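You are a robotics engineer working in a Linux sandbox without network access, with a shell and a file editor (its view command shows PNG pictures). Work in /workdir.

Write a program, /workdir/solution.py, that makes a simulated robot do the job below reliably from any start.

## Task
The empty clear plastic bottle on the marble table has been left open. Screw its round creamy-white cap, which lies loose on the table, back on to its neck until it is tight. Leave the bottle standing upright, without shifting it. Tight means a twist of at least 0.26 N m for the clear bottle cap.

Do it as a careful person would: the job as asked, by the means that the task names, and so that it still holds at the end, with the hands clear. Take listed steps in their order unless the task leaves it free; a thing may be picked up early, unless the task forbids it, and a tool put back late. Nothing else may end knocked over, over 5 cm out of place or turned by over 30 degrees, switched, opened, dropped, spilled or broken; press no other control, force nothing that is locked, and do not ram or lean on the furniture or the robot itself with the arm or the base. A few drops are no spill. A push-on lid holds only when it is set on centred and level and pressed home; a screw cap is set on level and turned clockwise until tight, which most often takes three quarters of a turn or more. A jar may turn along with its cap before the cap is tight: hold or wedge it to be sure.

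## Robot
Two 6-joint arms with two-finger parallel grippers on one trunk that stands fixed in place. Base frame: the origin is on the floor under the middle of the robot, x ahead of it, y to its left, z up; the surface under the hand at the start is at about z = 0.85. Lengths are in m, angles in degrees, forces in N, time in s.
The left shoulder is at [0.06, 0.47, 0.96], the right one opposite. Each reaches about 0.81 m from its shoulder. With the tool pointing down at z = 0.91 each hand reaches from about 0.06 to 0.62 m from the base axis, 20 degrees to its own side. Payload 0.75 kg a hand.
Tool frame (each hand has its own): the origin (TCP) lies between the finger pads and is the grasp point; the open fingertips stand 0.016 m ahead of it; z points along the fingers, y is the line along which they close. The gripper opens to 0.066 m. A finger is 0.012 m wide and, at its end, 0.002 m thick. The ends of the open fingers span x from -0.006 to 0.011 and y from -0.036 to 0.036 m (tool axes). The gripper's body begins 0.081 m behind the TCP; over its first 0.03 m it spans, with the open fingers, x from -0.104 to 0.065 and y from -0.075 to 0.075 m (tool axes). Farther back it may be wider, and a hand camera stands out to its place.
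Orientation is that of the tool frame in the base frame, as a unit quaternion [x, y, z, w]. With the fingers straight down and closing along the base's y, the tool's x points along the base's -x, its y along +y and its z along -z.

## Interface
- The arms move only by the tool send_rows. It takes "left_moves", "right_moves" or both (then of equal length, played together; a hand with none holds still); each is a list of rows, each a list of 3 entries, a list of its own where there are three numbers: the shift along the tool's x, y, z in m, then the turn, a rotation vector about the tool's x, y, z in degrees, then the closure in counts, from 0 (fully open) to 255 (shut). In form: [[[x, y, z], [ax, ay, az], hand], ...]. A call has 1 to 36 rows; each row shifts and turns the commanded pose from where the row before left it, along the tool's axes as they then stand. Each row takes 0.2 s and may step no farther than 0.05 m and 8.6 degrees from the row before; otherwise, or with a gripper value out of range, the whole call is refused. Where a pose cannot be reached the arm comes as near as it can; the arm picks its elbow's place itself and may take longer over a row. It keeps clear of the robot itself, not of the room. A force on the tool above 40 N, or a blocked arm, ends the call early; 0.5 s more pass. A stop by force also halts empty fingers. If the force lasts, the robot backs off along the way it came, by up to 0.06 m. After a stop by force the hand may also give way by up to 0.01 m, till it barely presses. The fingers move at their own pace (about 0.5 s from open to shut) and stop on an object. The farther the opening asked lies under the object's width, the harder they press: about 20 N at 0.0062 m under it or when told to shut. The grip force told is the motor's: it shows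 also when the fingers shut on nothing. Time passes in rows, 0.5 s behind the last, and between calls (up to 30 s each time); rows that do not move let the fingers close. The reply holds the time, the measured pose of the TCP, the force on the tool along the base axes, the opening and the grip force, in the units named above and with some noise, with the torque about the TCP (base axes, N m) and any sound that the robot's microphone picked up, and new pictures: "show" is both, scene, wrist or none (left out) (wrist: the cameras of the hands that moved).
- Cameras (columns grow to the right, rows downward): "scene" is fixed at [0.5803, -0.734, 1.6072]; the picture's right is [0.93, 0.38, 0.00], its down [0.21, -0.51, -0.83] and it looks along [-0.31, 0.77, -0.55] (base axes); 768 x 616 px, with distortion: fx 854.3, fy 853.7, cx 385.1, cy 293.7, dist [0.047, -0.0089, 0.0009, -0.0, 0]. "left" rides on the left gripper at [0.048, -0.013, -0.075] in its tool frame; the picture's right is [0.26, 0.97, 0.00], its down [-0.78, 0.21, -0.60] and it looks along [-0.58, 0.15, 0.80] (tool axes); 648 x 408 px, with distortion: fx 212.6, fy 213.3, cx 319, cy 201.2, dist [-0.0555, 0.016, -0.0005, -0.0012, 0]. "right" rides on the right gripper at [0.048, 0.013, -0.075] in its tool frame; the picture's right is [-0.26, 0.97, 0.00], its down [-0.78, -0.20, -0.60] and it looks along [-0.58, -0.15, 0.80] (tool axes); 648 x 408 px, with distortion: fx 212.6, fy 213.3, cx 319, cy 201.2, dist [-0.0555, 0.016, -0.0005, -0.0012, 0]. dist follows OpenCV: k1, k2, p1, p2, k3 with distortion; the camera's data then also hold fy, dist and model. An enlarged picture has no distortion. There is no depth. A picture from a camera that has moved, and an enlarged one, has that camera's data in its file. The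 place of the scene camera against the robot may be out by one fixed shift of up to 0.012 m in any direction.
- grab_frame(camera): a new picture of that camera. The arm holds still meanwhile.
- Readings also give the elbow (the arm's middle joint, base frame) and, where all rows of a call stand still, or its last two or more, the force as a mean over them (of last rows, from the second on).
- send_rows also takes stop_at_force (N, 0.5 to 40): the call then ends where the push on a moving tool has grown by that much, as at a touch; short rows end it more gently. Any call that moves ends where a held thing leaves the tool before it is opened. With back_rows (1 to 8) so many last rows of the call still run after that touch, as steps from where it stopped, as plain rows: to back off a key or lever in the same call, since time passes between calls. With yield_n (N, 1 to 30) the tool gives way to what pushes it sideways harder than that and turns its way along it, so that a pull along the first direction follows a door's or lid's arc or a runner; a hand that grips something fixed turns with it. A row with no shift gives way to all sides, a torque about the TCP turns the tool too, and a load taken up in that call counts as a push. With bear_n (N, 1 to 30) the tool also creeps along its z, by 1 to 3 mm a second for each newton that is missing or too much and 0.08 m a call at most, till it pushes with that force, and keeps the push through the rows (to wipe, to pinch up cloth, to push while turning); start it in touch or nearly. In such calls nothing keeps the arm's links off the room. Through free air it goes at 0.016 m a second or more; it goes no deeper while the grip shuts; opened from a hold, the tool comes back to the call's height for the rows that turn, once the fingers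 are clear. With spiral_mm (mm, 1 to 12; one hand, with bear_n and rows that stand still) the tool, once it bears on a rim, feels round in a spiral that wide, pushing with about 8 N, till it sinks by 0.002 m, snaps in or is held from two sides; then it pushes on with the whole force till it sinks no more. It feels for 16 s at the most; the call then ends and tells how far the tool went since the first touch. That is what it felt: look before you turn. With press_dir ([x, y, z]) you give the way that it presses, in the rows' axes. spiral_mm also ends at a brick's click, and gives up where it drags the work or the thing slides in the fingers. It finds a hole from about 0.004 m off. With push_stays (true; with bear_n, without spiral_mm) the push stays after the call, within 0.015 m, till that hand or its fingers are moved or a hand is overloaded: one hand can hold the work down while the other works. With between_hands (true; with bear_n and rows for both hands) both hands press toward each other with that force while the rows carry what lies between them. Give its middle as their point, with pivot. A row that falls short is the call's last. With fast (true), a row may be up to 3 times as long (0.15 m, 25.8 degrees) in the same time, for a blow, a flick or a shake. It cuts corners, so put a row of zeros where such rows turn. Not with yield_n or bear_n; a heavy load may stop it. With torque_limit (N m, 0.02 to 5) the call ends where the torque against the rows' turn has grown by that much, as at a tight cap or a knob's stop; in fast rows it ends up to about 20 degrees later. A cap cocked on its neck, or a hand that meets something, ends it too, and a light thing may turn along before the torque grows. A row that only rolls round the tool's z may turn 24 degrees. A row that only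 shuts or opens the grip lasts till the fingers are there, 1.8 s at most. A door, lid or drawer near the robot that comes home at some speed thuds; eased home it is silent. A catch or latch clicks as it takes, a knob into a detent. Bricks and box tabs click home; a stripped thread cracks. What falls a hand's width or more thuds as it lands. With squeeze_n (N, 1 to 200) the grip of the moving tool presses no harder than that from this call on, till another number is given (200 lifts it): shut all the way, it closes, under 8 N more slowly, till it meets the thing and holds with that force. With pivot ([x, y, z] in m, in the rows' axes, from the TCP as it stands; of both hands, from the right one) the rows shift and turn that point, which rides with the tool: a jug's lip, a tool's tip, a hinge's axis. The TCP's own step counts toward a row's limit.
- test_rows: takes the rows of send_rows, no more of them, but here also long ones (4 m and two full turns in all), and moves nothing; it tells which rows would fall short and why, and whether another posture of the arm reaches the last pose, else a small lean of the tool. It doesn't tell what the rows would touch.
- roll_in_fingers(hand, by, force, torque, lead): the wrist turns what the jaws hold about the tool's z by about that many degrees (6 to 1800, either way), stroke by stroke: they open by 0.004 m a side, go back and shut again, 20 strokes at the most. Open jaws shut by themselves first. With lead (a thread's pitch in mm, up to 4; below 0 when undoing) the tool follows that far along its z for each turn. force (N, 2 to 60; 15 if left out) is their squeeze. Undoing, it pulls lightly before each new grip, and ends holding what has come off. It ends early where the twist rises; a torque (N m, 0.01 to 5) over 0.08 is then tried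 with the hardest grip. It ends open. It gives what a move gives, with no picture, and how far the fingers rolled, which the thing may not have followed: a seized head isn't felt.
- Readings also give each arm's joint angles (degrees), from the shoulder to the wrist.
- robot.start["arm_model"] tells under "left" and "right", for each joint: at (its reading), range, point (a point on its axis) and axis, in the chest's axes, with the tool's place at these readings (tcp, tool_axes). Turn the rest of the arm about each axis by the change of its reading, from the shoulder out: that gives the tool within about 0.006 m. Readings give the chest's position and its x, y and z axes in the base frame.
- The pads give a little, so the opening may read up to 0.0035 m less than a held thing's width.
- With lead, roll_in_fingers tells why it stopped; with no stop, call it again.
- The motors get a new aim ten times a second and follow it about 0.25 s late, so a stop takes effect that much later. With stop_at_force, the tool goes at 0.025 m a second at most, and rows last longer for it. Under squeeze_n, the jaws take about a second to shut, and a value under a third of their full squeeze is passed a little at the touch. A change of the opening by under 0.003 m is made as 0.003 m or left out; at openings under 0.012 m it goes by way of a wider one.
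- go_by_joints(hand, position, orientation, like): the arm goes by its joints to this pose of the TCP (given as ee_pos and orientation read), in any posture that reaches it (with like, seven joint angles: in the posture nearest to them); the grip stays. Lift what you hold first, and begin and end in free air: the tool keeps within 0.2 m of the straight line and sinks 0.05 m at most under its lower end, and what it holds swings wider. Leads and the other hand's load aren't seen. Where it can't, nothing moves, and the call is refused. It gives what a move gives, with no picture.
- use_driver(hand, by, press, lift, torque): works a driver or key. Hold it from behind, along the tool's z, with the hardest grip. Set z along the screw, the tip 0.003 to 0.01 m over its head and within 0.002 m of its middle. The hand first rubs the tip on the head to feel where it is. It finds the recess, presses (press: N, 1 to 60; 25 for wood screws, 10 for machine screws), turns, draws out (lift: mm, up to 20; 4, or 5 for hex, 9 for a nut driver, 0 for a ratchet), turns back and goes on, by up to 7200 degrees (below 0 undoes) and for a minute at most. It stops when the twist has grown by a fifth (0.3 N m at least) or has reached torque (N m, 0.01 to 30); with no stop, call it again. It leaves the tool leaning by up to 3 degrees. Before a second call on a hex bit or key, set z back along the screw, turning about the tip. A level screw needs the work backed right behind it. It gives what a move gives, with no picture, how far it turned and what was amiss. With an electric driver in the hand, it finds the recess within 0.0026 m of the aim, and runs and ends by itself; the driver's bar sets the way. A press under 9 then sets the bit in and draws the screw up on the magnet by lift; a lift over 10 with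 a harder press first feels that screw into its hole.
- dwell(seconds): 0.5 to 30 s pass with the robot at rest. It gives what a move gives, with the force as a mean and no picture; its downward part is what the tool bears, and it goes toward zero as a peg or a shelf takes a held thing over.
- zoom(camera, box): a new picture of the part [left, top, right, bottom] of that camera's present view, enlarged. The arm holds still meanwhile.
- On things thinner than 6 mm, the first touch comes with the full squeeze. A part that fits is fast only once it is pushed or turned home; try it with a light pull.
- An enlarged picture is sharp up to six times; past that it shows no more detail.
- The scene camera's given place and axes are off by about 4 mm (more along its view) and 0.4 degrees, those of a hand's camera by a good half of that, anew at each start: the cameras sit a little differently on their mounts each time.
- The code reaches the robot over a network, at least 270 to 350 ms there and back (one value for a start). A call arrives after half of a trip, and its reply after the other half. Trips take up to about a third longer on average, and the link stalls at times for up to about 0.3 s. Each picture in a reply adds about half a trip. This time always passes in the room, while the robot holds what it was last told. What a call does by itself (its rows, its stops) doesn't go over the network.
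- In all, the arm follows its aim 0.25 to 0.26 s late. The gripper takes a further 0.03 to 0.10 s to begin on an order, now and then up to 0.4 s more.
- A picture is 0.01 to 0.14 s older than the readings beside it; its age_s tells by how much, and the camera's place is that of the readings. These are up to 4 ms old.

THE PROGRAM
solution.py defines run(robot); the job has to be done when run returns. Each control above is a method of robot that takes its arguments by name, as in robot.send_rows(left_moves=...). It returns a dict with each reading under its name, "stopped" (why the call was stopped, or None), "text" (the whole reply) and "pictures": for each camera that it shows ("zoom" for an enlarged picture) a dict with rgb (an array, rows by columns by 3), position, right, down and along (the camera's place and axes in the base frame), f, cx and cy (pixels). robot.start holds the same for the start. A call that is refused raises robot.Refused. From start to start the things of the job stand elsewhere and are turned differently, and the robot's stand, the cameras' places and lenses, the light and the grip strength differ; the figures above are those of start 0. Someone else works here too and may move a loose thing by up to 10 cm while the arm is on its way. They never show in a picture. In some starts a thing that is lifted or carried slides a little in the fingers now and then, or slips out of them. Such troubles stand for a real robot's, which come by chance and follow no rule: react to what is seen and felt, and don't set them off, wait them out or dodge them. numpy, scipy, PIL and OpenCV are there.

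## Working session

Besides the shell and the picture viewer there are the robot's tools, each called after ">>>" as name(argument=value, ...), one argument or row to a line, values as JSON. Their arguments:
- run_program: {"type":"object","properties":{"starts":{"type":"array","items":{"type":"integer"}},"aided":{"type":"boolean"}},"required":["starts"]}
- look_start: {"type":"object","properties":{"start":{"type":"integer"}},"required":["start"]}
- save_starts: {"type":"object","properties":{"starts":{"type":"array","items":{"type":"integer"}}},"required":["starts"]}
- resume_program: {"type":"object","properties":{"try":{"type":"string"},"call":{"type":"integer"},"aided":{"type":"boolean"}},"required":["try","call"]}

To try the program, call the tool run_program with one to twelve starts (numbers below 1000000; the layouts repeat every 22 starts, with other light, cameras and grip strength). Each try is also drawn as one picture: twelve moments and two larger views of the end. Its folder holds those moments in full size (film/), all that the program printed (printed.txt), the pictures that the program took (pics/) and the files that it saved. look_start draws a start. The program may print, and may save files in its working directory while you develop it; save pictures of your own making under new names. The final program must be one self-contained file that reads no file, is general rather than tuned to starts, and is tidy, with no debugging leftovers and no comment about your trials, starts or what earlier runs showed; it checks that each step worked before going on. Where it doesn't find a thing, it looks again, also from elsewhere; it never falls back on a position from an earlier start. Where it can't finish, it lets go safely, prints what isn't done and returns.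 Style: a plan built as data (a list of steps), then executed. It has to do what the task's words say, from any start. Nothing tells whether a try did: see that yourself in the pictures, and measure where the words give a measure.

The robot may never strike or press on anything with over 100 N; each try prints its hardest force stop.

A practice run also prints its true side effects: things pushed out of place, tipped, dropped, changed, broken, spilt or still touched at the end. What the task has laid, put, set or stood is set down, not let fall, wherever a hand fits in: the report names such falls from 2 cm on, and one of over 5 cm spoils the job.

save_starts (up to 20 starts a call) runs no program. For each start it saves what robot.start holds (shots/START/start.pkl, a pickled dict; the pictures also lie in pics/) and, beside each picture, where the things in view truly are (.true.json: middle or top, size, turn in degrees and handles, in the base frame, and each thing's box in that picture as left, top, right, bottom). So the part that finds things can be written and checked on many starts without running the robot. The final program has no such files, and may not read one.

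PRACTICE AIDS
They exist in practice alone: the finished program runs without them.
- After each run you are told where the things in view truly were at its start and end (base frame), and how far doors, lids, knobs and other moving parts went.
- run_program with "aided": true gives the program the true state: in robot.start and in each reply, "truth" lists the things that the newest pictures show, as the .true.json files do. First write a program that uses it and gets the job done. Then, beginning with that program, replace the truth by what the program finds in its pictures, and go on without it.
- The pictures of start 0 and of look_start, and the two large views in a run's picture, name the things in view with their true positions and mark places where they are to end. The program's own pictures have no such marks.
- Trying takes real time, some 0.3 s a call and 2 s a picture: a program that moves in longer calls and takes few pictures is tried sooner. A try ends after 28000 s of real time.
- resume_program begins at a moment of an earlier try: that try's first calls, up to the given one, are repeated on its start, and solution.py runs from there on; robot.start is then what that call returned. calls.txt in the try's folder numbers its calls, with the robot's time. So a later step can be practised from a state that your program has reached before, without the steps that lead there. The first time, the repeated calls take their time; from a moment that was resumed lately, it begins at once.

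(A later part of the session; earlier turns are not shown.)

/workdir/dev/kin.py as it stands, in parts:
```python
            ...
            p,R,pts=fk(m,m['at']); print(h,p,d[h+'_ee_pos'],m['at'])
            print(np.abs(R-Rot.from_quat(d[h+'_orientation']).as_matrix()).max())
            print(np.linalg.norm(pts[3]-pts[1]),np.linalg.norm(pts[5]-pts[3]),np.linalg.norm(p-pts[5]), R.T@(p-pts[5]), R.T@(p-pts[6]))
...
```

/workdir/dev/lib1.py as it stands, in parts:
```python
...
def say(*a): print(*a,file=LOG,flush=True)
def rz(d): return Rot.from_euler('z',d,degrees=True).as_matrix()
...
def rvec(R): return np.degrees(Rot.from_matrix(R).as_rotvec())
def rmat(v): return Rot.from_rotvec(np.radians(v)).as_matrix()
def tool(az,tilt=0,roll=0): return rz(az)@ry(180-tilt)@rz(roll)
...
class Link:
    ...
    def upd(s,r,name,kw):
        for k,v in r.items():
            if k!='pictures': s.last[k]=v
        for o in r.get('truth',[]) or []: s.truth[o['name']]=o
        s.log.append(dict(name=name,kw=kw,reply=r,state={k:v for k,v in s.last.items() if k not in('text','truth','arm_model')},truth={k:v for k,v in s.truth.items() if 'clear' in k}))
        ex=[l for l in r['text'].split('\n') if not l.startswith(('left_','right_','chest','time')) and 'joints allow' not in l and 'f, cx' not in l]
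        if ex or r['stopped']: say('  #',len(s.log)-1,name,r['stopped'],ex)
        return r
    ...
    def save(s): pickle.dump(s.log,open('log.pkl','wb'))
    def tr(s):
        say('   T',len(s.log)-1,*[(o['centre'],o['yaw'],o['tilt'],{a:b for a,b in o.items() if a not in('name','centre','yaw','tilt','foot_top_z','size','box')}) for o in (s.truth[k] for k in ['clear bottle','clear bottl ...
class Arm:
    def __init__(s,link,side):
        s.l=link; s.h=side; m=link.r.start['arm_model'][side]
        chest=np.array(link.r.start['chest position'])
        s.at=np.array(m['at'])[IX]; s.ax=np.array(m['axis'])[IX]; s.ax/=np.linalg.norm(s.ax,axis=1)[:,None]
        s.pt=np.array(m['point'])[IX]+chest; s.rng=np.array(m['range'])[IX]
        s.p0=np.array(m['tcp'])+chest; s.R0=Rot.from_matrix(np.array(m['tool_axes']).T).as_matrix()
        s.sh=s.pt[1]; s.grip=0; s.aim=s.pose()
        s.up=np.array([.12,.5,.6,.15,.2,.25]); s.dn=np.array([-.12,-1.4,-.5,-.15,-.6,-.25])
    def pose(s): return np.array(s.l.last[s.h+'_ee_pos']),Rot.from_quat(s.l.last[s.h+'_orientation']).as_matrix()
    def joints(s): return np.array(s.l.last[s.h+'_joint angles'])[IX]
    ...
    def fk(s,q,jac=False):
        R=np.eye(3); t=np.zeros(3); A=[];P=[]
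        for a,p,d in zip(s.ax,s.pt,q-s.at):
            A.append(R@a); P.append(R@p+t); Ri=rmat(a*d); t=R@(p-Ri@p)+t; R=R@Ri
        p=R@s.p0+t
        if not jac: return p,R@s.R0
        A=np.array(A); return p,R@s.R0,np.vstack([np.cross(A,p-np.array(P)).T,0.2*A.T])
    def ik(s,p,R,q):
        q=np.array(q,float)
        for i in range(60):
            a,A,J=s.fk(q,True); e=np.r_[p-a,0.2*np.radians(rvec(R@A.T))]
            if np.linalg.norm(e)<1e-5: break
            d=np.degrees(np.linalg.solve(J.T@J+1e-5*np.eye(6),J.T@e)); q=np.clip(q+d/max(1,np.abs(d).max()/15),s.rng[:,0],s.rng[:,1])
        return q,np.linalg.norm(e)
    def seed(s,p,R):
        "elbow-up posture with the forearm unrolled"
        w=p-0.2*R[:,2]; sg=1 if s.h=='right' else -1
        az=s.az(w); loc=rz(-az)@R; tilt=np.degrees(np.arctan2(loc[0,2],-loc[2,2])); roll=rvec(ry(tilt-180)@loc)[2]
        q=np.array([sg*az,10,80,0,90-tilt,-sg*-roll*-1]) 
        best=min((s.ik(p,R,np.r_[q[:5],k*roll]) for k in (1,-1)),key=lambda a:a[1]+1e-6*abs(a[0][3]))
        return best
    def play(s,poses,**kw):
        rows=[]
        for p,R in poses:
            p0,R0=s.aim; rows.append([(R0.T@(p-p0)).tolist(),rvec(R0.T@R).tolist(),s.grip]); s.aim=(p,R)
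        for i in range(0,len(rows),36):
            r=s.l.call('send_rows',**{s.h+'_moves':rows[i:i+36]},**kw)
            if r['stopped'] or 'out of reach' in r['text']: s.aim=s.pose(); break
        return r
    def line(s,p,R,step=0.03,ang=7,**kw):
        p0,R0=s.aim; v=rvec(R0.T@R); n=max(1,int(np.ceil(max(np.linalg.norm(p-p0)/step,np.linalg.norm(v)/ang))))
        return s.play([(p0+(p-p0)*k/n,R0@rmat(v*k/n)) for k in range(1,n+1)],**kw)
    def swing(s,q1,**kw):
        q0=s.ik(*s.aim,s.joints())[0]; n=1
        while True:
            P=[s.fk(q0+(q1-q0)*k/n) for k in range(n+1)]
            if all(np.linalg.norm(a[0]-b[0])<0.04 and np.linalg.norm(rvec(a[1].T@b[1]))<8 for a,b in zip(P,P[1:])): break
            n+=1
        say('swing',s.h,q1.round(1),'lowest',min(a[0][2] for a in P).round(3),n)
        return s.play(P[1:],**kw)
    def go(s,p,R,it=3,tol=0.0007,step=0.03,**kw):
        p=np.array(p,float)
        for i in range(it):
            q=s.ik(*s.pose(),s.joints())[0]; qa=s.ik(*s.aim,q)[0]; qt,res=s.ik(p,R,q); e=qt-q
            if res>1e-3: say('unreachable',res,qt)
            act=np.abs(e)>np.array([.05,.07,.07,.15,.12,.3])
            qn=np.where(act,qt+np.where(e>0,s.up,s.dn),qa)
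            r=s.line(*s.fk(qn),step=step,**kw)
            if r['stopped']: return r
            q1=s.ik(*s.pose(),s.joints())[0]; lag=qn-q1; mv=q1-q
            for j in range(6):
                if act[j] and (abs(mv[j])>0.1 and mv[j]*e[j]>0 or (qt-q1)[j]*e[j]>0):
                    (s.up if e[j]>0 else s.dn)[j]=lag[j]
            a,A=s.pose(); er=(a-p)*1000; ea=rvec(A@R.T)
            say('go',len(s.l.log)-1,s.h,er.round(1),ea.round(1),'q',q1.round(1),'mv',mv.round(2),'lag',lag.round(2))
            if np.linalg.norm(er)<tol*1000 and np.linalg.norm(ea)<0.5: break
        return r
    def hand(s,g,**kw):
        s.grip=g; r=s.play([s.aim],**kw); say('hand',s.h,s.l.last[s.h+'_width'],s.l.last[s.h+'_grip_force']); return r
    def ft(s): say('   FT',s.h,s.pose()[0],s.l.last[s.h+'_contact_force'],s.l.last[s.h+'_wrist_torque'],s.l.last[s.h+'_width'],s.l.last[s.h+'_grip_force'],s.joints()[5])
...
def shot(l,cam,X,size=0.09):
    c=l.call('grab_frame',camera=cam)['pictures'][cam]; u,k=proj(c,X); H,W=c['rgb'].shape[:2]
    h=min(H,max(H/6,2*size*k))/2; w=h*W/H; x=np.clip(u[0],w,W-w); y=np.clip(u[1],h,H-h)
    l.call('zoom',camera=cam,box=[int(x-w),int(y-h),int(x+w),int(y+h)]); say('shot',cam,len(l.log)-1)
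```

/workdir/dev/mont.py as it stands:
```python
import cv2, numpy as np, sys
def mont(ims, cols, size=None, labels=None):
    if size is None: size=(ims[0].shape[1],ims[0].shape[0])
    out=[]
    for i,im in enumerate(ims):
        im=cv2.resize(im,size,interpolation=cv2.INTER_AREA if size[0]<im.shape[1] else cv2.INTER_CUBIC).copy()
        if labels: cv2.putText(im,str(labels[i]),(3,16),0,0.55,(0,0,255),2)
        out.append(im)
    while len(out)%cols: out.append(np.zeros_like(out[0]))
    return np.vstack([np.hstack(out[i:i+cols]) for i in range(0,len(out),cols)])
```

```bash
cd /workdir; d=$(ls -d runs/* | tail -1); echo $d; cat $d/log.txt | sed 's/  */ /g'
```

```text
runs/005_start0
swing right [ 69.5 -3.1 100.7 -0. 52.4 -0. ] lowest 1.05 10
swing right [ 69.5 10.1 135.5 0. -53.6 -0.1] lowest 0.987 8
go 3 right [-0.7 -0.8 5.9] [ 0.5 -0.5 -0.1] q [ 69.7 23.5 131.8 0.3 -63.8 -0.5] mv [ 0.17 14.6 -3.02 1.01 -11.57 -0.85] lag [-0.14 1.35 -0.8 -0.11 -0.55 0.17]
go 4 right [-0.4 1.2 1.1] [ 0.2 -0.5 -0. ] q [ 69.7 24.4 131.3 0.2 -64. -0.6] mv [ 0.04 0.94 -0.5 -0.03 -0.17 -0.09] lag [-0.29 1.26 -0.6 -0.38 -0.38 0.76]
go 5 right [-0.4 -1.4 1.5] [-0. 0.5 0.1] q [ 69.4 23.8 131.9 -0.2 -63.4 0.5] mv [-0.26 -0.64 0.55 -0.43 0.58 1.02] lag [-0.21 -0.85 0.25 -0.18 -0.17 0.26]
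 # 6 grab_frame None ['taken']
shot right 7
go 8 right [-1.5 -1. -0.5] [0.3 0.1 0.1] q [ 69.7 28.1 122.9 0.1 -59.3 0.1] mv [ 0.21 4.37 -8.94 0.24 4.17 -0.38] lag [-0.01 1.18 -0.91 -0.16 0.46 0.05]
go 9 right [ 1. 0.5 -2.4] [-0.4 0.1 0.2] q [ 69.3 28.3 122.4 -0.5 -58.2 0.1] mv [-0.37 0.16 -0.53 -0.56 1.03 0.04] lag [ 0.03 -1.1 -0.69 0.4 0.06 0.01]
go 10 right [0.9 0.1 0.6] [-0. -0.2 0.2] q [ 69.3 28. 122.5 -0.5 -58.6 -0. ] mv [-0.01 -0.27 0.13 -0. -0.35 -0.14] lag [ 0.24 -1.07 0.34 0.35 -0.6 0.15]
 # 11 grab_frame None ['taken']
shot right 12
 # 13 grab_frame None ['taken']
shot scene 14
 T 14 ([0.27, 0.092, 0.906], -170.0, 0, {}) ([0.47, 0.06, 0.858], -90.0, 0, {})
go 15 left [ 1.3 -0.8 -0.1] [ 0. -0.4 -0.1] q [61. 14.6 72.7 -0.4 92.6 -0.1] mv [ 12.04 16.88 -5.02 -0.27 -12.52 -48.86] lag [ 0.05 0.35 -0.31 0.27 -0.47 -0.21]
go 16 left [ 0.1 0.9 -2.3] [ 0.5 -0.1 -0.2] q [61. 14.5 73.2 -0.3 92.7 -0.1] mv [ 0.01 -0.08 0.54 0.03 0.05 -0.04] lag [-0.21 -1.47 0.25 0.49 0.28 -0.16]
go 17 left [-1.2 0.7 -1.5] [ 0.2 0.6 -0.1] q [60.8 14.5 73.1 0.4 92.9 -0.2] mv [-0.17 -0.01 -0.13 0.73 0.25 -0.08] lag [-0.12 -1.45 -0.52 0.1 0.03 -0.08]
 # 18 grab_frame None ['taken']
shot left 19
go 20 left [-0.3 -1.1 0.9] [-0. -0.2 -0.5] q [45.1 37.5 46.4 -0. 81. -0.4] mv [-15.76 22.95 -26.61 -0.41 -11.94 -0.22] lag [-0.22 0.31 -0.3 -0.13 -0.48 0.14]
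go 21 left [ 1.2 -0.3 -0.8] [-0.1 -0.1 0.3] q [44.9 37.6 46.6 -0.1 80.7 0.2] mv [-0.14 0.11 0.13 -0.07 -0.23 0.64] lag [-0.19 0.2 0.34 -0.07 -0.25 0. ]
go 22 left [-0.4 1.7 -2.8] [0.5 0.4 0.3] q [44.9 37.6 46.9 -0.1 81.2 0.2] mv [-0.01 -0.02 0.29 -0.06 0.51 0.04] lag [-0.18 -1.59 0.13 -0.01 -0.01 -0.04]
 # 23 grab_frame None ['taken']
shot left 24
go 25 left [ 1. 1.5 -1.6] [-0. 0.1 0.3] q [44.8 47.8 44.1 0. 83.1 0. ] mv [-0.15 10.23 -2.72 0.19 1.89 -0.21] lag [-0.03 0.4 -0.76 -0.2 0.35 0.18]
go 26 left [ 1.9 1.2 -0.2] [-0. 0.1 0.3] q [44.7 48.1 43.3 0.1 83.6 -0. ] mv [-0.04 0.28 -0.8 0. 0.51 -0.04] lag [ 0.28 0.2 -0.42 -0.21 0.19 0.22]
go 27 left [-0.1 -1.3 0.1] [-0.2 -0. 0. ] q [45. 48. 43.4 0.1 83.5 0. ] mv [ 0.3 -0.06 0.07 0.05 -0.16 0.04] lag [ 0.22 -1.73 0.4 -0.25 -0.48 0.18]
 # 28 grab_frame None ['taken']
shot left 29
go 30 left [0.5 0.1 1.6] [-0.1 -0.1 0. ] q [44.9 48.9 49.2 0. 76.8 -0.1] mv [-0.11 0.94 5.8 -0.1 -6.7 -0.1 ] lag [-0.14 0.27 0.56 -0.16 -0.63 0.28]
go 31 left [ 0.4 0.9 -1. ] [0.1 0.1 0. ] q [44.9 49.1 49.4 -0. 76.7 -0.1] mv [-0.04 0.19 0.13 -0.01 -0.07 -0.04] lag [-0.1 0.16 0.59 -0.14 -0.71 0.32]
go 32 left [-0.7 -0.6 -1.2] [-0. 0. 0.] q [45.1 49.1 49.5 0. 76.5 0. ] mv [ 0.17 -0.06 0.16 0.05 -0.25 0.16] lag [ 0.14 -1.78 0.43 -0.19 -0.46 0.17]
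 # 33 grab_frame None ['taken']
shot left 34
 # 35 grab_frame None ['taken']
shot scene 36
 T 36 ([0.27, 0.092, 0.906], -170.0, 0, {}) ([0.47, 0.06, 0.858], -90.0, 0, {})
 FT left [0.4693 0.0594 0.8678] [-4.1, 5.6, -5.2] [-0.12, -0.15, -0.03] 0.0661 0.0 0.2
hand left 0.0422 19.8
 T 37 ([0.27, 0.092, 0.906], -170.0, 0, {}) ([0.469, 0.058, 0.859], -91.0, 0, {})
go 38 left [-0.9 0.8 -6.9] [0.4 0.5 0.2] q [45. 48.5 45.7 0. 81.5 0.1] mv [-0.14 -0.52 -3.71 0.06 4.95 -0.1 ] lag [-0.13 -2.26 -0.8 -0.2 0.42 0.1 ]
go 39 left [0.2 0.2 1.2] [0.2 0.2 0.2] q [44.9 48.3 44.5 0. 82.5 0.1] mv [-0.03 -0.18 -1.19 -0.02 1.01 -0.02] lag [-0.11 -2.56 0. -0.18 -0.37 0.13]
go 40 left [ 1.1 -0.6 2.3] [-0.2 -0.3 0.2] q [45. 48. 44.9 -0.1 81.8 0.1] mv [ 0.03 -0.28 0.35 -0.12 -0.64 0.04] lag [-0.14 -2.58 1.04 -0.06 -0.86 0.08]
 T 40 ([0.27, 0.092, 0.906], -170.0, 0, {}) ([0.47, 0.059, 0.892], -91.0, 1, {})
 # 41 grab_frame None ['taken']
shot left 42
go 43 left [1.5 0.5 3.1] [-0.2 -0.2 0.1] q [44.8 38.5 40.3 0. 85.9 -0.1] mv [-0.15 -9.52 -4.54 0.12 4.05 -0.19] lag [ 0.01 -2.66 0.7 -0.18 -0.67 0.27]
go 44 left [ 0.8 -0.2 2.2] [-0.3 -0.4 0.1] q [45. 38.2 41.2 -0.1 85.2 0.1] mv [ 0.14 -0.34 0.83 -0.12 -0.69 0.13] lag [ 0.15 -2.4 0.91 -0.06 -0.47 0.13]
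go 45 left [-0.2 -0.4 0.6] [-0.4 -0.3 0.1] q [45. 37.9 41.9 0. 84.8 0.1] mv [ 0.04 -0.24 0.72 0.14 -0.42 0.04] lag [ 0.12 0.65 -0.15 -0.2 0.13 0.09]
 T 45 ([0.27, 0.092, 0.906], -170.0, 0, {}) ([0.47, 0.058, 1.011], -91.0, 11, {})
go 46 left [1.2 2.3 3.2] [-0.2 -0.7 0.2] q [60.9 13.9 80.7 -0.5 84.9 0.1] mv [ 15.84 -24.02 38.8 -0.49 0.14 -0.04] lag [ 0.23 -1.69 0.5 0.3 0.37 0.13]
go 47 left [-1.3 1.8 -3.1] [0.6 0.3 0. ] q [61. 14.7 80.7 -0. 85.3 -0. ] mv [ 0.12 0.79 0.07 0.44 0.34 -0.08] lag [ 0.2 0.57 -0.63 0.1 0.26 0.21]
go 48 left [-1.1 -0.4 0.6] [0.2 0. 0. ] q [61.1 14.7 80.1 -0. 85.5 0.1] mv [ 0.13 -0.02 -0.69 -0.03 0.19 0.14] lag [ 0.06 -1.76 -0.42 0.14 0.07 0.07]
 T 48 ([0.27, 0.092, 0.906], -170.0, 0, {}) ([0.268, 0.092, 1.001], -107.0, 5, {})
 # 49 grab_frame None ['taken']
shot left 50
go 51 right [-1. 0.8 0.7] [ 0.2 -0.1 0.2] q [ 69.6 33.9 109.4 -0.2 -51.6 0.1] mv [ 0.28 6.82 -13.69 0.39 7.32 0.03] lag [ 0.17 1.11 -0.6 0.52 0.27 0.04]
go 52 right [ 0.4 -0.4 -2.8] [-0.2 0.3 -0.2] q [ 69.5 34.1 109.5 0.3 -51.3 0. ] mv [-0.05 0.17 0.12 0.45 0.27 -0.09] lag [0.01 0.94 0.32 0.23 0.22 0.12]
go 53 right [-0.3 -1.6 -5.3] [-0.8 0. 0.2] q [ 69.4 34.1 109.8 -0.4 -51.2 -0.1] mv [-0.17 0. 0.31 -0.72 0.12 -0.05] lag [ 0.17 -1.32 0.01 0.25 0.1 0.18]
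 T 53 ([0.267, 0.098, 0.906], -166.0, 0, {}) ([0.267, 0.091, 1.004], -107.0, 5, {})
 # 54 grab_frame None ['taken']
shot right 55
 # 56 grab_frame None ['taken']
shot scene 57
hand right 0.0604 6.3
 T 58 ([0.265, 0.099, 0.906], -165.0, 0, {}) ([0.267, 0.091, 1.005], -107.0, 4, {})
 FT right [0.2684 0.0856 0.9248] [2.8, 8.2, -0.2] [-0.28, 0.18, 0.0] 0.0604 6.3 0.2
 # 59 grab_frame None ['taken']
shot right 60
 # 61 grab_frame None ['taken']
shot scene 62
 # 63 grab_frame None ['taken']
shot left 64
```

```bash
cd /workdir; cat > dev/show.py <<'E'
import sys,pickle,glob; sys.path.insert(0,'dev')
from mont import *
d=glob.glob(f'runs/{sys.argv[1]}*')[0]
L=pickle.load(open(d+'/log.pkl','rb'))
ids=[int(a) for a in sys.argv[2].split(',')]; cols=int(sys.argv[3]) if len(sys.argv)>3 else 2
w=int(sys.argv[4]) if len(sys.argv)>4 else 648
ims=[]
for i in ids:
    im=list(L[i]['reply']['pictures'].values())[0]['rgb'][...,::-1]
    H,W=im.shape[:2]; k=min(w/W,w*0.635/H); im=cv2.resize(np.ascontiguousarray(im),None,fx=k,fy=k,interpolation=cv2.INTER_AREA)
    c=np.zeros((int(w*.635)+1,w+1,3),np.uint8); c[:im.shape[0],:im.shape[1]]=im; ims.append(c)
cv2.imwrite('view/a.png',mont(ims,cols,None,ids))
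E
python3 dev/show.py 005 6,7,11,12,59,60,14,62,64 3 600
```

```text
(no output)
```

View /workdir/view/a.png

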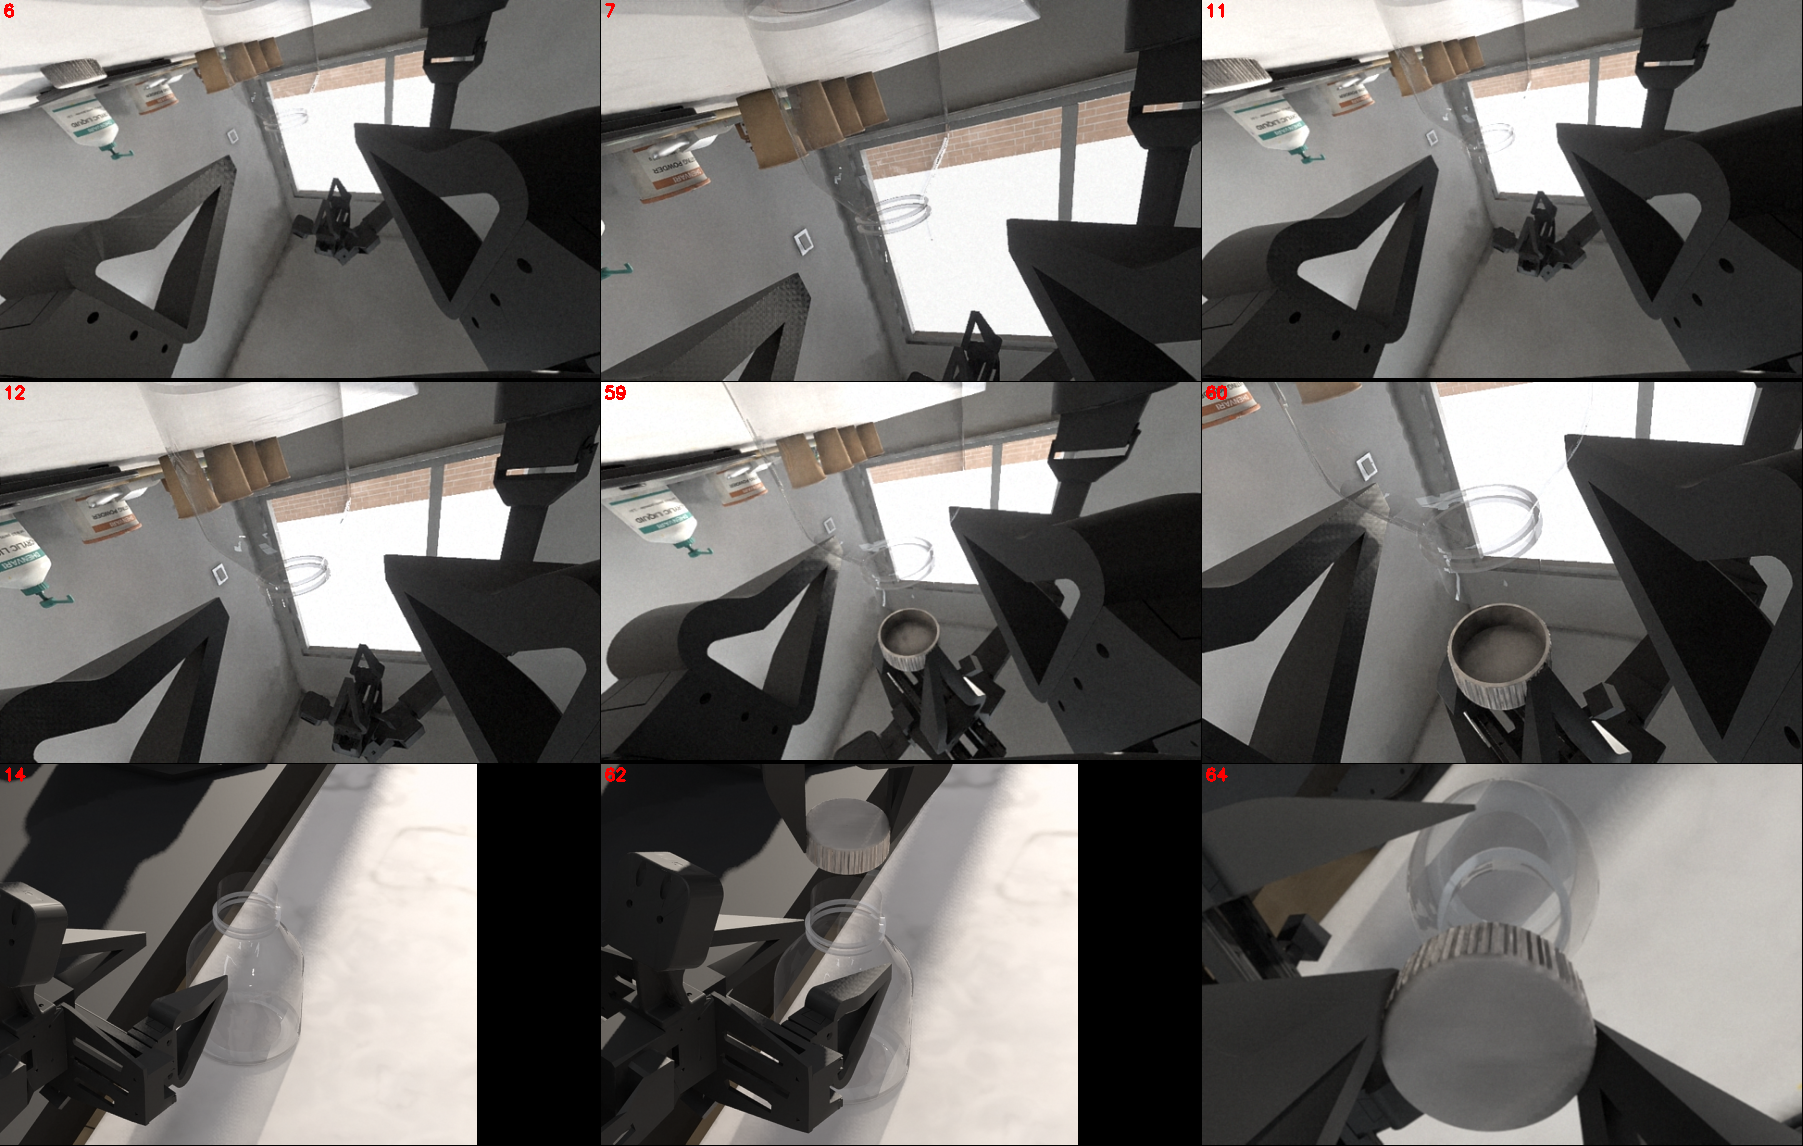

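```bash
cd /workdir; cat > dev/an3.py <<'E'
import sys,pickle; sys.path.insert(0,'dev')
from kin import *
import cv2
L=pickle.load(open('runs/005_start0/log.pkl','rb'))
def cam(i,h):
    c=list(L[i]['reply']['pictures'].values())[0]; s=L[i]['state']
    p=np.array(s[h+'_ee_pos']); R=Rot.from_quat(s[h+'_orientation']).as_matrix()
    return c,p,R
def remap(c,X):
    x=(X-c['position'])@np.array([c['right'],c['down'],c['along']]).T
    a,b=x[...,0]/x[...,2],x[...,1]/x[...,2]
    if 'dist' in c:
        k1,k2,p1,p2,k3=c['dist']; r=a*a+b*b; k=1+k1*r+k2*r*r
        a,b=a*k+2*p1*a*b+p2*(r+2*a*a),b*k+p1*(r+2*b*b)+2*p2*a*b
    return cv2.remap(c['rgb'],(a*c['f']+c['cx']).astype(np.float32),(b*c.get('fy',c['f'])+c['cy']).astype(np.float32),cv2.INTER_CUBIC)[...,::-1].copy()
c,p,R=cam(6,'right'); ims=[]
for y in (-0.033,0.033):
    zz,xx=np.meshgrid(np.arange(-70,30,0.2),np.arange(-35,35,0.2))
    X=np.stack([xx/1000,0*xx+y,zz/1000],-1)@R.T+p
    im=remap(c,X); im=(255*(im/255)**0.6).astype(np.uint8)
    for z in range(-70,30,10): cv2.line(im,((z+70)*5,0),((z+70)*5,350),(0,0,255) if z==0 else (0,200,0),1)
    for x in range(-30,35,10): cv2.line(im,(0,(x+35)*5),(500,(x+35)*5),(0,0,255) if x==0 else (0,200,0),1)
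    ims.append(im)
top=np.hstack(ims); ims=[]
for i in (7,12):
    c,p,R=cam(i,'right'); B=np.array([.27,.092,.85]); u=B-c['position']; u[2]=0; u/=np.linalg.norm(u); v=np.cross(u,[0,0,1])
    aa,hh=np.meshgrid(np.arange(-50,50,0.2),np.arange(130,-10,-0.2))
    im=remap(c,B+aa[...,None]*v/1000+hh[...,None]*np.array([0,0,.001]))
    gl=np.log(cv2.cvtColor(im,6).astype(np.float32)+10); im=cv2.cvtColor(np.clip(128+500*(gl-cv2.GaussianBlur(gl,(0,0),10)),0,255).astype(np.uint8),8)
    for h in range(0,130,10): cv2.line(im,(0,(130-h)*5),(20,(130-h)*5),(0,0,255),1); cv2.putText(im,str(h),(22,(130-h)*5+4),0,0.4,(0,0,255))
    ims.append(im)
cv2.imwrite('view/a.png',np.vstack([top,np.hstack(ims)]))
E
python3 dev/an3.py
```

```text
(no output)
```

View /workdir/view/a.png

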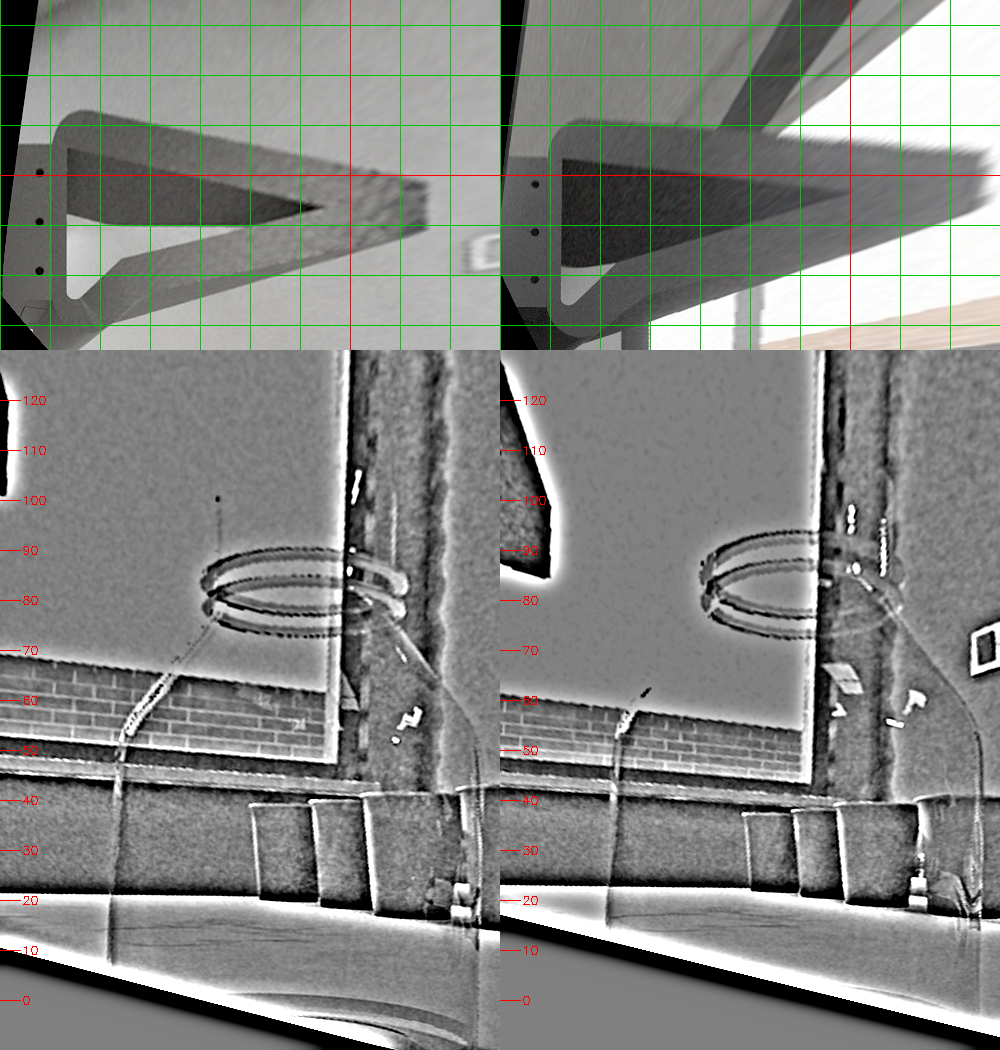

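```bash
cd /workdir; cat > dev/patch1.py <<'E'
s=open('dev/lib1.py').read()
a=s.index('    def go(s'); b=s.index('    def hand(s')
s=s[:a]+'''    W=np.array([.17,1.15,.55,.22,.42,.25])
    def go(s,p,R,it=3,tol=0.0008,step=0.03,way=(0,0,-1),rest=True,**kw):
        p=np.array(p,float); q=s.joints(); qt,res=s.ik(p,R,q)
        if res>1e-3: say('unreachable',res,qt)
        d=np.linalg.solve(s.fk(qt,True)[2],np.r_[way,0,0,0]); sg=np.where(d<-0.3,-1,1); w=s.W*sg
        for i in range(it):
            qc=qt+s.c
            P=s.path(*s.fk(qc-1.8*w),step); P+=[P[-1]]+[s.fk(qc)]+[s.fk(qc+w)]*4+([s.fk(qc)] if rest else [])
            r=s.play(P,**kw)
            if r['stopped']: return r
            q1=s.ik(*s.pose(),s.joints())[0]; s.c=s.c+(qt-q1)
            a,A=s.pose(); er=(a-p)*1000; ea=rvec(A@R.T)
            say('go',len(s.l.log)-1,s.h,er.round(1),ea.round(1),'q',q1.round(0),'c',s.c.round(2))
            if np.linalg.norm(er)<tol*1000 and np.linalg.norm(ea)<0.5: break
        return r
    def path(s,p,R,step=0.03,ang=7):
        p0,R0=s.aim; v=rvec(R0.T@R); n=max(1,int(np.ceil(max(np.linalg.norm(p-p0)/step,np.linalg.norm(v)/ang))))
        return [(p0+(p-p0)*k/n,R0@rmat(v*k/n)) for k in range(1,n+1)]
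'''+s[b:]
s=s.replace("s.sh=s.pt[1];","s.c=np.array([0,-.4,0,0,-.1,0]); s.sh=s.pt[1];")
s=s.replace("if ex or r['stopped']:","if ex not in ([],['taken']) or r['stopped']:")
s+='''
def keep(l,arms,name): pickle.dump(dict(call=len(l.log)-1,start={k:v for k,v in l.r.start.items() if k!='pictures'},last=l.last,truth=l.truth,arms=[{k:v for k,v in a.__dict__.items() if k!='l'} for a in arms]),open(name,'wb')); say('KEEP',name,len(l.log)-1)
def restore(robot,path):
    d=pickle.load(open(path,'rb')); l=Link(robot); l.last={**d['last'],**l.last}; l.truth={**d['truth'],**l.truth}; arms=[]
    for x in d['arms']:
        a=Arm.__new__(Arm); a.__dict__.update(x); a.l=l; arms.append(a)
    return l,arms
Z=np.array([0,0,1.])
def tB(l): return np.array(l.truth['clear bottle']['centre'])-0.056*Z
def tC(l): return np.array(l.truth['clear bottle cap']['centre'])
'''
open('dev/lib1.py','w').write(s)
E
python3 dev/patch1.py
cat > dev/e3.py <<'E'
def run(robot):
    l=Link(robot)
    try:
        B=tB(l); C=tC(l)-0.008*Z
        arms=sorted([Arm(l,'left'),Arm(l,'right')],key=lambda a:np.linalg.norm(a.sh[:2]-B[:2])); A,H=arms
        az=H.az(B); u=rz(az)[:,0]; Rh=tool(az,88)
        H.swing(H.seed(B-0.16*u+0.2*Z,tool(az,30))[0])
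        H.swing(H.seed(B-0.12*u+0.14*Z,Rh)[0])
        for roll in (0,-60,-120,60,120,0):
            A.go(B+0.16*Z,tool(A.az(B),0,roll),it=2); shot(l,A.h,B+0.06*Z,0.07)
        R=tool(A.az(C),5)
        A.go(C+0.15*Z,tool(A.az(C),15),it=1)
        A.go(C+0.06*Z,R); shot(l,A.h,C,0.05)
        A.go(C+0.020*Z,R,step=0.01); shot(l,A.h,C,0.05); l.tr(); A.ft()
        A.hand(255); l.tr()
        A.go(C+0.05*Z,R,it=1); l.tr()
        A.go(C+0.17*Z,tool(A.az(C),15),it=1); l.tr()
        H.go(B-0.06*u+0.088*Z,Rh,step=0.02)
        H.go(B-0.005*u+0.088*Z,Rh,step=0.01); l.tr(); shot(l,H.h,B+0.1*Z,0.06)
        H.hand(255,squeeze_n=8); l.tr(); H.ft()
        H.hand(255,squeeze_n=200); l.tr(); H.ft(); shot(l,H.h,B+0.1*Z,0.06)
        R=tool(A.az(B),5)
        P=B+0.16*Z; A.go(P,R); l.tr(); shot(l,A.h,B+0.1*Z,0.06)
        for h in (0.145,0.13,0.13):
            P=A.pose()[0]+tB(l)+h*Z-tC(l); A.go(P,R); l.tr(); shot(l,A.h,B+0.1*Z,0.06);shot(l,H.h,B+0.1*Z,0.06)
        keep(l,arms,'hover.pkl')
        A.play([A.aim]*10,bear_n=5); l.tr(); A.ft(); shot(l,H.h,B+0.1*Z,0.06)
        A.play([A.aim]*5,bear_n=5); l.tr(); A.ft()
        for i in range(8):
            p,R=A.aim; r=A.play([(p,R@rz(10*k)) for k in (1,2)],bear_n=4,torque_limit=0.3); l.tr(); A.ft()
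            if r['stopped']: break
        shot(l,H.h,B+0.1*Z,0.06); shot(l,'scene',B+0.08*Z,0.1)
        keep(l,arms,'turned.pkl')
    finally: l.save()
E
cat dev/lib1.py dev/e3.py > solution.py
```

```text
(no output)
```

>>> run_program(
  starts=[0],
  aided=true,
)

```text
start 0: the program ran to its end; ended at 149 s after 92 calls; force stops 0; side effects: clear bottle is still touched; clear bottle/cap is still touched; picture: runs/006_start0/film.png
truly, at the start (base frame, m): clear bottle middle [0.27, 0.092, 0.906], turned -170.0 degrees; clear bottle cap middle [0.47, 0.06, 0.858], turned -90.0 degrees; scale tare button middle [0.544, 0.115, 0.869], slid to -0.0 (shut 0.0, open 0.002); steel plate middle [0.583, -0.153, 0.864], turned -90.0 degrees; steel plate middle [0.583, -0.152, 0.86], turned -90.0 degrees; clean paper cup middle [0.55, 0.35, 0.892], turned -80.0 degrees; clean paper cup middle [0.54, 0.445, 0.892], turned -125.0 degrees; mint-stained paper cup middle [0.544, -0.316, 0.892], turned -90.0 degrees; scale middle [0.63, 0.17, 0.859], turned -90.0 degrees
truly, at the end (base frame, m): clear bottle middle [0.273, 0.091, 0.906], turned -172.0 degrees; clear bottle cap middle [0.263, 0.097, 0.969], turned 93.0 degrees; scale tare button middle [0.544, 0.115, 0.869], slid to -0.0 (shut 0.0, open 0.002); scale middle [0.63, 0.17, 0.859], turned -90.0 degrees; clean paper cup middle [0.55, 0.35, 0.892], turned -80.0 degrees; steel plate middle [0.583, -0.153, 0.864], turned -90.0 degrees; steel plate middle [0.583, -0.152, 0.86], turned -90.0 degrees
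truly, parts that move: scale tare button slides from 0 (shut) to 2 (open) mm: -0 at the start, -0 to -0 on the way, -0 at the end
```

```bash
cd /workdir; d=$(ls -d runs/* | tail -1); echo $d; cat $d/log.txt | sed 's/  */ /g; s/, {}//g'
```

```text
runs/006_start0
swing right [ 69.5 -3.1 100.7 -0. 52.4 -0. ] lowest 1.05 10
swing right [ 69.5 10.1 135.5 0. -53.6 -0.1] lowest 0.987 8
go 3 left [-0.6 0.1 -2.7] [ 0.3 -0. 0. ] q [61. 15. 81. -0. 85. 0.] c [-0.13 -0.52 -0.34 0.14 0.15 -0.14]
go 4 left [ 0.7 -0.8 0.8] [ 0. -0.2 0. ] q [61. 15. 80. -0. 85. 0.] c [-0.17 -0.69 0.05 0.3 -0.04 -0.2 ]
shot left 6
go 7 left [-0.1 2. -0.8] [0.1 0.2 0.2] q [61. 14. 81. 0. 85. 60.] c [ 0.01 -0.49 -0.38 0.15 -0.01 -0.24]
go 8 left [ 0.4 -1.6 0.5] [-0.2 -0.2 -0.3] q [61. 15. 80. -0. 85. 60.] c [-0.08 -0.59 -0.16 0.24 0.16 -0.01]
shot left 10
go 11 left [-0.1 0.2 2. ] [0. 0.2 0. ] q [ 61. 15. 80. 0. 86. 120.] c [-0.03 -0.59 0.23 0.12 -0.33 0.05]
go 12 left [-1. -0.5 -3. ] [0.1 0.2 0.1] q [ 61. 15. 81. 0. 85. 120.] c [-0.12 -0.79 -0.05 0.01 -0.08 -0.14]
shot left 14
unreachable 0.4361612175997602 [ 60.9291 14.5927 80.3067 -0.0332 85.1064 175. ]
go 15 left [0.2 1.2 1.3] [ 0.1 -0.2 -127.1] q [ 61. 14. 81. -0. 85. 173.] c [-0.07 -0.41 -0.35 0.08 0.09 2.02]
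 # 16 send_rows None ['left hand out of reach, approached as far as the arm can: row 1 (row 1: joint 6 at its end (1 is at the shoulder); short by 0.009 m and 2.0 degrees)']
go 16 left [2.4 2.6 5.4] [ 0.1 -0.1 -126.6] q [ 61. 14. 80. -0. 86. 173.] c [ 0.36 -0.01 0.11 0.09 -0.61 4.14]
shot left 18
unreachable 0.22674342285793514 [ 60.9349 14.5753 80.3315 -0.0332 85.0683 175. ]
 # 19 send_rows None ['left hand out of reach, approached as far as the arm can: row 1 (row 1: joint 6 at its end (1 is at the shoulder); short by 0.013 m and 6.0 degrees)']
go 19 left [3.8 3.4 7.4] [ -0.1 -0.2 -66.3] q [ 60. 14. 80. 0. 86. 173.] c [ 1.03 0.51 0.78 0.06 -1.53 6.19]
 # 20 send_rows None ['left hand out of reach, approached as far as the arm can: row 1 (row 1: joint 6 at its end (1 is at the shoulder); short by 0.011 m and 7.0 degrees)']
go 20 left [3.7 3.1 7.9] [ -0.2 -0.2 -66.4] q [ 60. 14. 80. 0. 86. 173.] c [ 1.72 1.02 1.55 -0.08 -2.49 8.32]
shot left 22
go 23 left [ -8.2 -11.1 -8.4] [-1.3 -0.6 9.1] q [63. 15. 81. -0. 82. 11.] c [ 0.06 0.66 0.46 -0.05 0.37 -2.42]
go 24 left [-0.8 0.9 -0.8] [-0.1 0.1 -0.1] q [61. 14. 81. 0. 85. -0.] c [ 0.07 0.92 -0.07 -0.15 0.7 -2.31]
shot left 26
go 27 left [ 1. 7.9 -6.8] [0.5 0.9 0.6] q [44. 37. 49. 0. 80. -0.] c [ 0.8 1.54 -2.3 -0.43 1.3 -2.15]
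go 28 left [-0.3 -2.1 3.6] [-0.5 -0. -0.5] q [45. 48. 43. 0. 84. -1.] c [ 0.77 1.57 -1.69 -0.83 1.03 -1.66]
go 29 left [0.2 1.2 1.7] [-0.3 -0.2 0. ] q [45. 47. 45. 0. 83. -0.] c [ 0.88 2.23 -2.64 -0.86 1.65 -1.56]
go 30 left [-0.3 -0.2 -1.5] [0.4 0.4 0. ] q [45. 49. 43. 0. 84. -0.] c [ 0.84 1.6 -1.7 -0.87 0.82 -1.6 ]
shot left 32
go 33 left [-0.5 -1.2 0.5] [ 0.1 0. -0.1] q [45. 49. 49. -0. 77. 0.] c [ 0.7 1.4 -1.24 -0.8 0.49 -1.67]
go 34 left [ 0.7 -1.4 3.2] [-0.4 -0.2 -0.1] q [45. 49. 49. 0. 77. -0.] c [ 0.7 1.49 -0.8 -0.94 0.35 -1.55]
go 35 left [-0.5 1.8 -1.9] [0.2 0.1 0.4] q [45. 49. 50. -0. 76. 0.] c [ 0.74 1.67 -1.51 -0.8 0.66 -1.91]
shot left 37
 T 37 ([0.27, 0.092, 0.906], -170.0, 0) ([0.47, 0.06, 0.858], -90.0, 0)
 FT left [0.4695 0.0618 0.8681] [-14.4, 13.8, -4.2] [-0.23, -0.34, 0.03] 0.0661 0.0 0.4
hand left 0.0422 20.3
 T 38 ([0.27, 0.092, 0.906], -170.0, 0) ([0.471, 0.059, 0.858], -90.0, 0)
go 39 left [ 0.4 -0.9 2.1] [-0.4 -0.2 -0.2] q [45. 48. 45. 0. 82. -0.] c [ 0.76 1.85 -1.47 -0.94 0.83 -1.64]
 T 39 ([0.27, 0.092, 0.906], -170.0, 0) ([0.471, 0.057, 0.892], -91.0, 1)
go 40 left [-0.3 2.3 -6.5] [0.6 0.1 0.1] q [45. 38. 43. -0. 85. 0.] c [ 0.75 2.29 -3.42 -0.52 1.85 -1.7 ]
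 T 40 ([0.27, 0.092, 0.906], -170.0, 0) ([0.472, 0.06, 1.004], -91.0, 10)
go 41 right [-1. 0.4 1.1] [-0.2 0. 0.2] q [ 70. 26. 123. -0. -57. -0.] c [-0.07 -0.09 -0. 0.15 -0.61 -0.04]
go 42 right [ 0.9 -0.1 1.5] [ 0.5 -0.1 -0. ] q [ 69. 26. 123. -0. -58. 0.] c [ 0.06 -0.14 0.04 0.28 -0.13 -0.17]
go 43 right [ 0.3 -0.6 -2.5] [-0.5 0.1 -0.3] q [ 70. 26. 123. 1. -57. -0.] c [-0.06 -0.23 -0.04 -0.28 -0.46 0.16]
go 44 right [ 0.1 -0.1 0. ] [-0. -0.1 0.3] q [ 69. 32. 110. -1. -50. 0.] c [ 0.1 -0.21 -0.05 0.27 -0.49 -0.11]
 T 44 ([0.27, 0.092, 0.906], -170.0, 0) ([0.472, 0.06, 1.006], -91.0, 10)
shot right 46
hand right 0.041 7.2
 T 47 ([0.263, 0.094, 0.906], -170.0, 0) ([0.472, 0.06, 1.007], -91.0, 10)
 FT right [0.2688 0.0875 0.939 ] [-0.5, -2.5, -0.8] [0.26, -0.14, 0.08] 0.041 7.2 0.0
hand right 0.0384 19.8
 T 48 ([0.263, 0.095, 0.906], -170.0, 1) ([0.472, 0.06, 1.007], -91.0, 10)
 FT right [0.2686 0.0881 0.9408] [0.2, -0.4, 1.3] [0.36, -0.09, 0.01] 0.0384 19.8 0.1
shot right 50
go 51 left [ 1.8 -11.3 7.6] [-0.5 -1.1 0.1] q [62. 13. 82. -1. 80. 1.] c [-0.12 0.97 -0.17 0.29 0.87 -2.71]
go 52 left [-0.3 -1.3 0.9] [0.1 0.2 0.1] q [61. 11. 85. 0. 79. 0.] c [-0.2 0.68 0.41 0.22 0.41 -2.89]
go 53 left [ 0.8 1.4 -0.2] [ 0.2 0.1 -0.1] q [61. 11. 85. -0. 79. -0.] c [-0.02 0.69 0.37 0.22 0.22 -2.65]
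 T 53 ([0.263, 0.095, 0.907], -170.0, 1) ([0.271, 0.092, 1.0], -107.0, 0)
shot left 55
go 56 left [-0.8 1. -1.8] [-0.1 0. -0.2] q [62. 10. 89. 0. 77. 0.] c [-0.02 0.94 -0.33 0.15 0.76 -2.42]
go 57 left [ 0.3 -0.9 -0.3] [-0. -0. 0.2] q [62. 10. 88. -0. 77. 1.] c [-0.06 0.78 -0.16 0.2 0.79 -2.67]
go 58 left [-2.4 0.7 0.5] [ 0.2 0.2 -0.2] q [62. 10. 88. 0. 78. 0.] c [-0.24 0.96 -0.29 0.06 0.48 -2.61]
 T 58 ([0.263, 0.095, 0.907], -170.0, 2) ([0.261, 0.095, 0.996], -107.0, 0)
shot left 60
shot right 62
go 63 left [ 0.3 -0.1 2.6] [-0.4 -0.2 0.5] q [62. 10. 90. -0. 74. 1.] c [-0.22 1.29 -0.27 0.09 0.57 -3.06]
go 64 left [ 1.7 -0.6 -1.6] [ 0.2 -0.1 -0.2] q [61. 11. 90. -0. 74. 0.] c [-0.13 0.86 0.01 0.26 0.53 -2.79]
go 65 left [-2. 1.4 1.6] [-0. 0.1 -0.3] q [62. 10. 91. 0. 75. 0.] c [-0.22 1.32 -0.31 0.12 0.38 -2.53]
 T 65 ([0.263, 0.095, 0.907], -170.0, 2) ([0.261, 0.097, 0.982], -107.0, 0)
shot left 67
shot right 69
go 70 left [ 1.9 -1.6 -0.3] [-0.2 -0.1 0.5] q [61. 10. 90. -0. 74. 1.] c [-0.1 1. 0.07 0.13 0.52 -2.87]
go 71 left [-0.3 -0.7 -0.9] [ 0.2 -0. -0.3] q [62. 10. 90. -0. 75. 0.] c [-0.22 0.8 0.18 0.2 0.48 -2.69]
go 72 left [-0.2 2.1 0.4] [-0. -0. 0.2] q [61. 10. 91. -0. 74. 1.] c [-0.12 1.2 -0.29 0.24 0.59 -2.8 ]
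 T 72 ([0.263, 0.095, 0.907], -170.0, 2) ([0.263, 0.098, 0.981], -106.0, 0)
shot left 74
shot right 76
KEEP hover.pkl 76
 T 77 ([0.264, 0.095, 0.907], -170.0, 1) ([0.266, 0.093, 0.97], -107.0, 0)
 FT left [0.2653 0.0958 0.9798] [3.6, -5.2, 14.9] [0.51, 0.39, 0.02] 0.0422 20.2 0.5
shot right 79
 T 80 ([0.264, 0.095, 0.907], -170.0, 1) ([0.266, 0.093, 0.97], -107.0, 1)
 FT left [0.2655 0.0957 0.9796] [2.0, -2.3, 10.8] [0.14, 0.04, -0.03] 0.0422 19.5 0.5
 T 81 ([0.264, 0.095, 0.906], -170.0, 1) ([0.263, 0.092, 0.97], -126.0, 2)
 FT left [0.2629 0.0943 0.98 ] [-1.8, -0.4, 5.3] [-0.29, -0.02, 0.09] 0.0422 19.9 -18.8
 T 82 ([0.265, 0.095, 0.906], -170.0, 0) ([0.26, 0.09, 0.969], -146.0, 4)
 FT left [0.26 0.0925 0.9793] [0.4, -5.9, 14.2] [0.5, 0.46, 0.13] 0.0422 19.8 -38.4
 T 83 ([0.266, 0.094, 0.906], -171.0, 0) ([0.258, 0.09, 0.969], -166.0, 6)
 FT left [0.2587 0.0923 0.979 ] [-2.9, -0.1, 8.0] [-0.27, 0.02, 0.17] 0.0422 20.1 -58.5
 T 84 ([0.271, 0.093, 0.906], -171.0, 0) ([0.259, 0.091, 0.969], 174.0, 9)
 FT left [0.259 0.0927 0.9787] [-4.2, -0.4, 9.9] [-0.24, 0.0, 0.16] 0.0422 20.1 -78.6
 T 85 ([0.271, 0.092, 0.906], -171.0, 0) ([0.258, 0.091, 0.969], 155.0, 11)
 FT left [0.2589 0.0933 0.9786] [-1.9, -5.4, 15.4] [0.29, 0.09, 0.16] 0.0422 20.2 -98.2
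 T 86 ([0.273, 0.092, 0.906], -172.0, 0) ([0.257, 0.093, 0.969], 134.0, 12)
 FT left [0.2582 0.0945 0.9787] [-4.3, 1.4, 6.5] [-0.23, -0.1, 0.2] 0.0422 20.4 -118.5
 T 87 ([0.273, 0.092, 0.906], -172.0, 0) ([0.26, 0.095, 0.968], 114.0, 14)
 FT left [0.261 0.0969 0.9784] [-1.4, -2.1, 15.3] [0.53, 0.18, 0.22] 0.0422 20.0 -138.4
 T 88 ([0.274, 0.091, 0.906], -172.0, 0) ([0.261, 0.098, 0.968], 94.0, 14)
 FT left [0.2619 0.0991 0.9782] [-2.7, 3.7, 11.3] [0.25, -0.03, 0.22] 0.0422 20.0 -158.1
shot right 90
shot scene 92
KEEP turned.pkl 92
```

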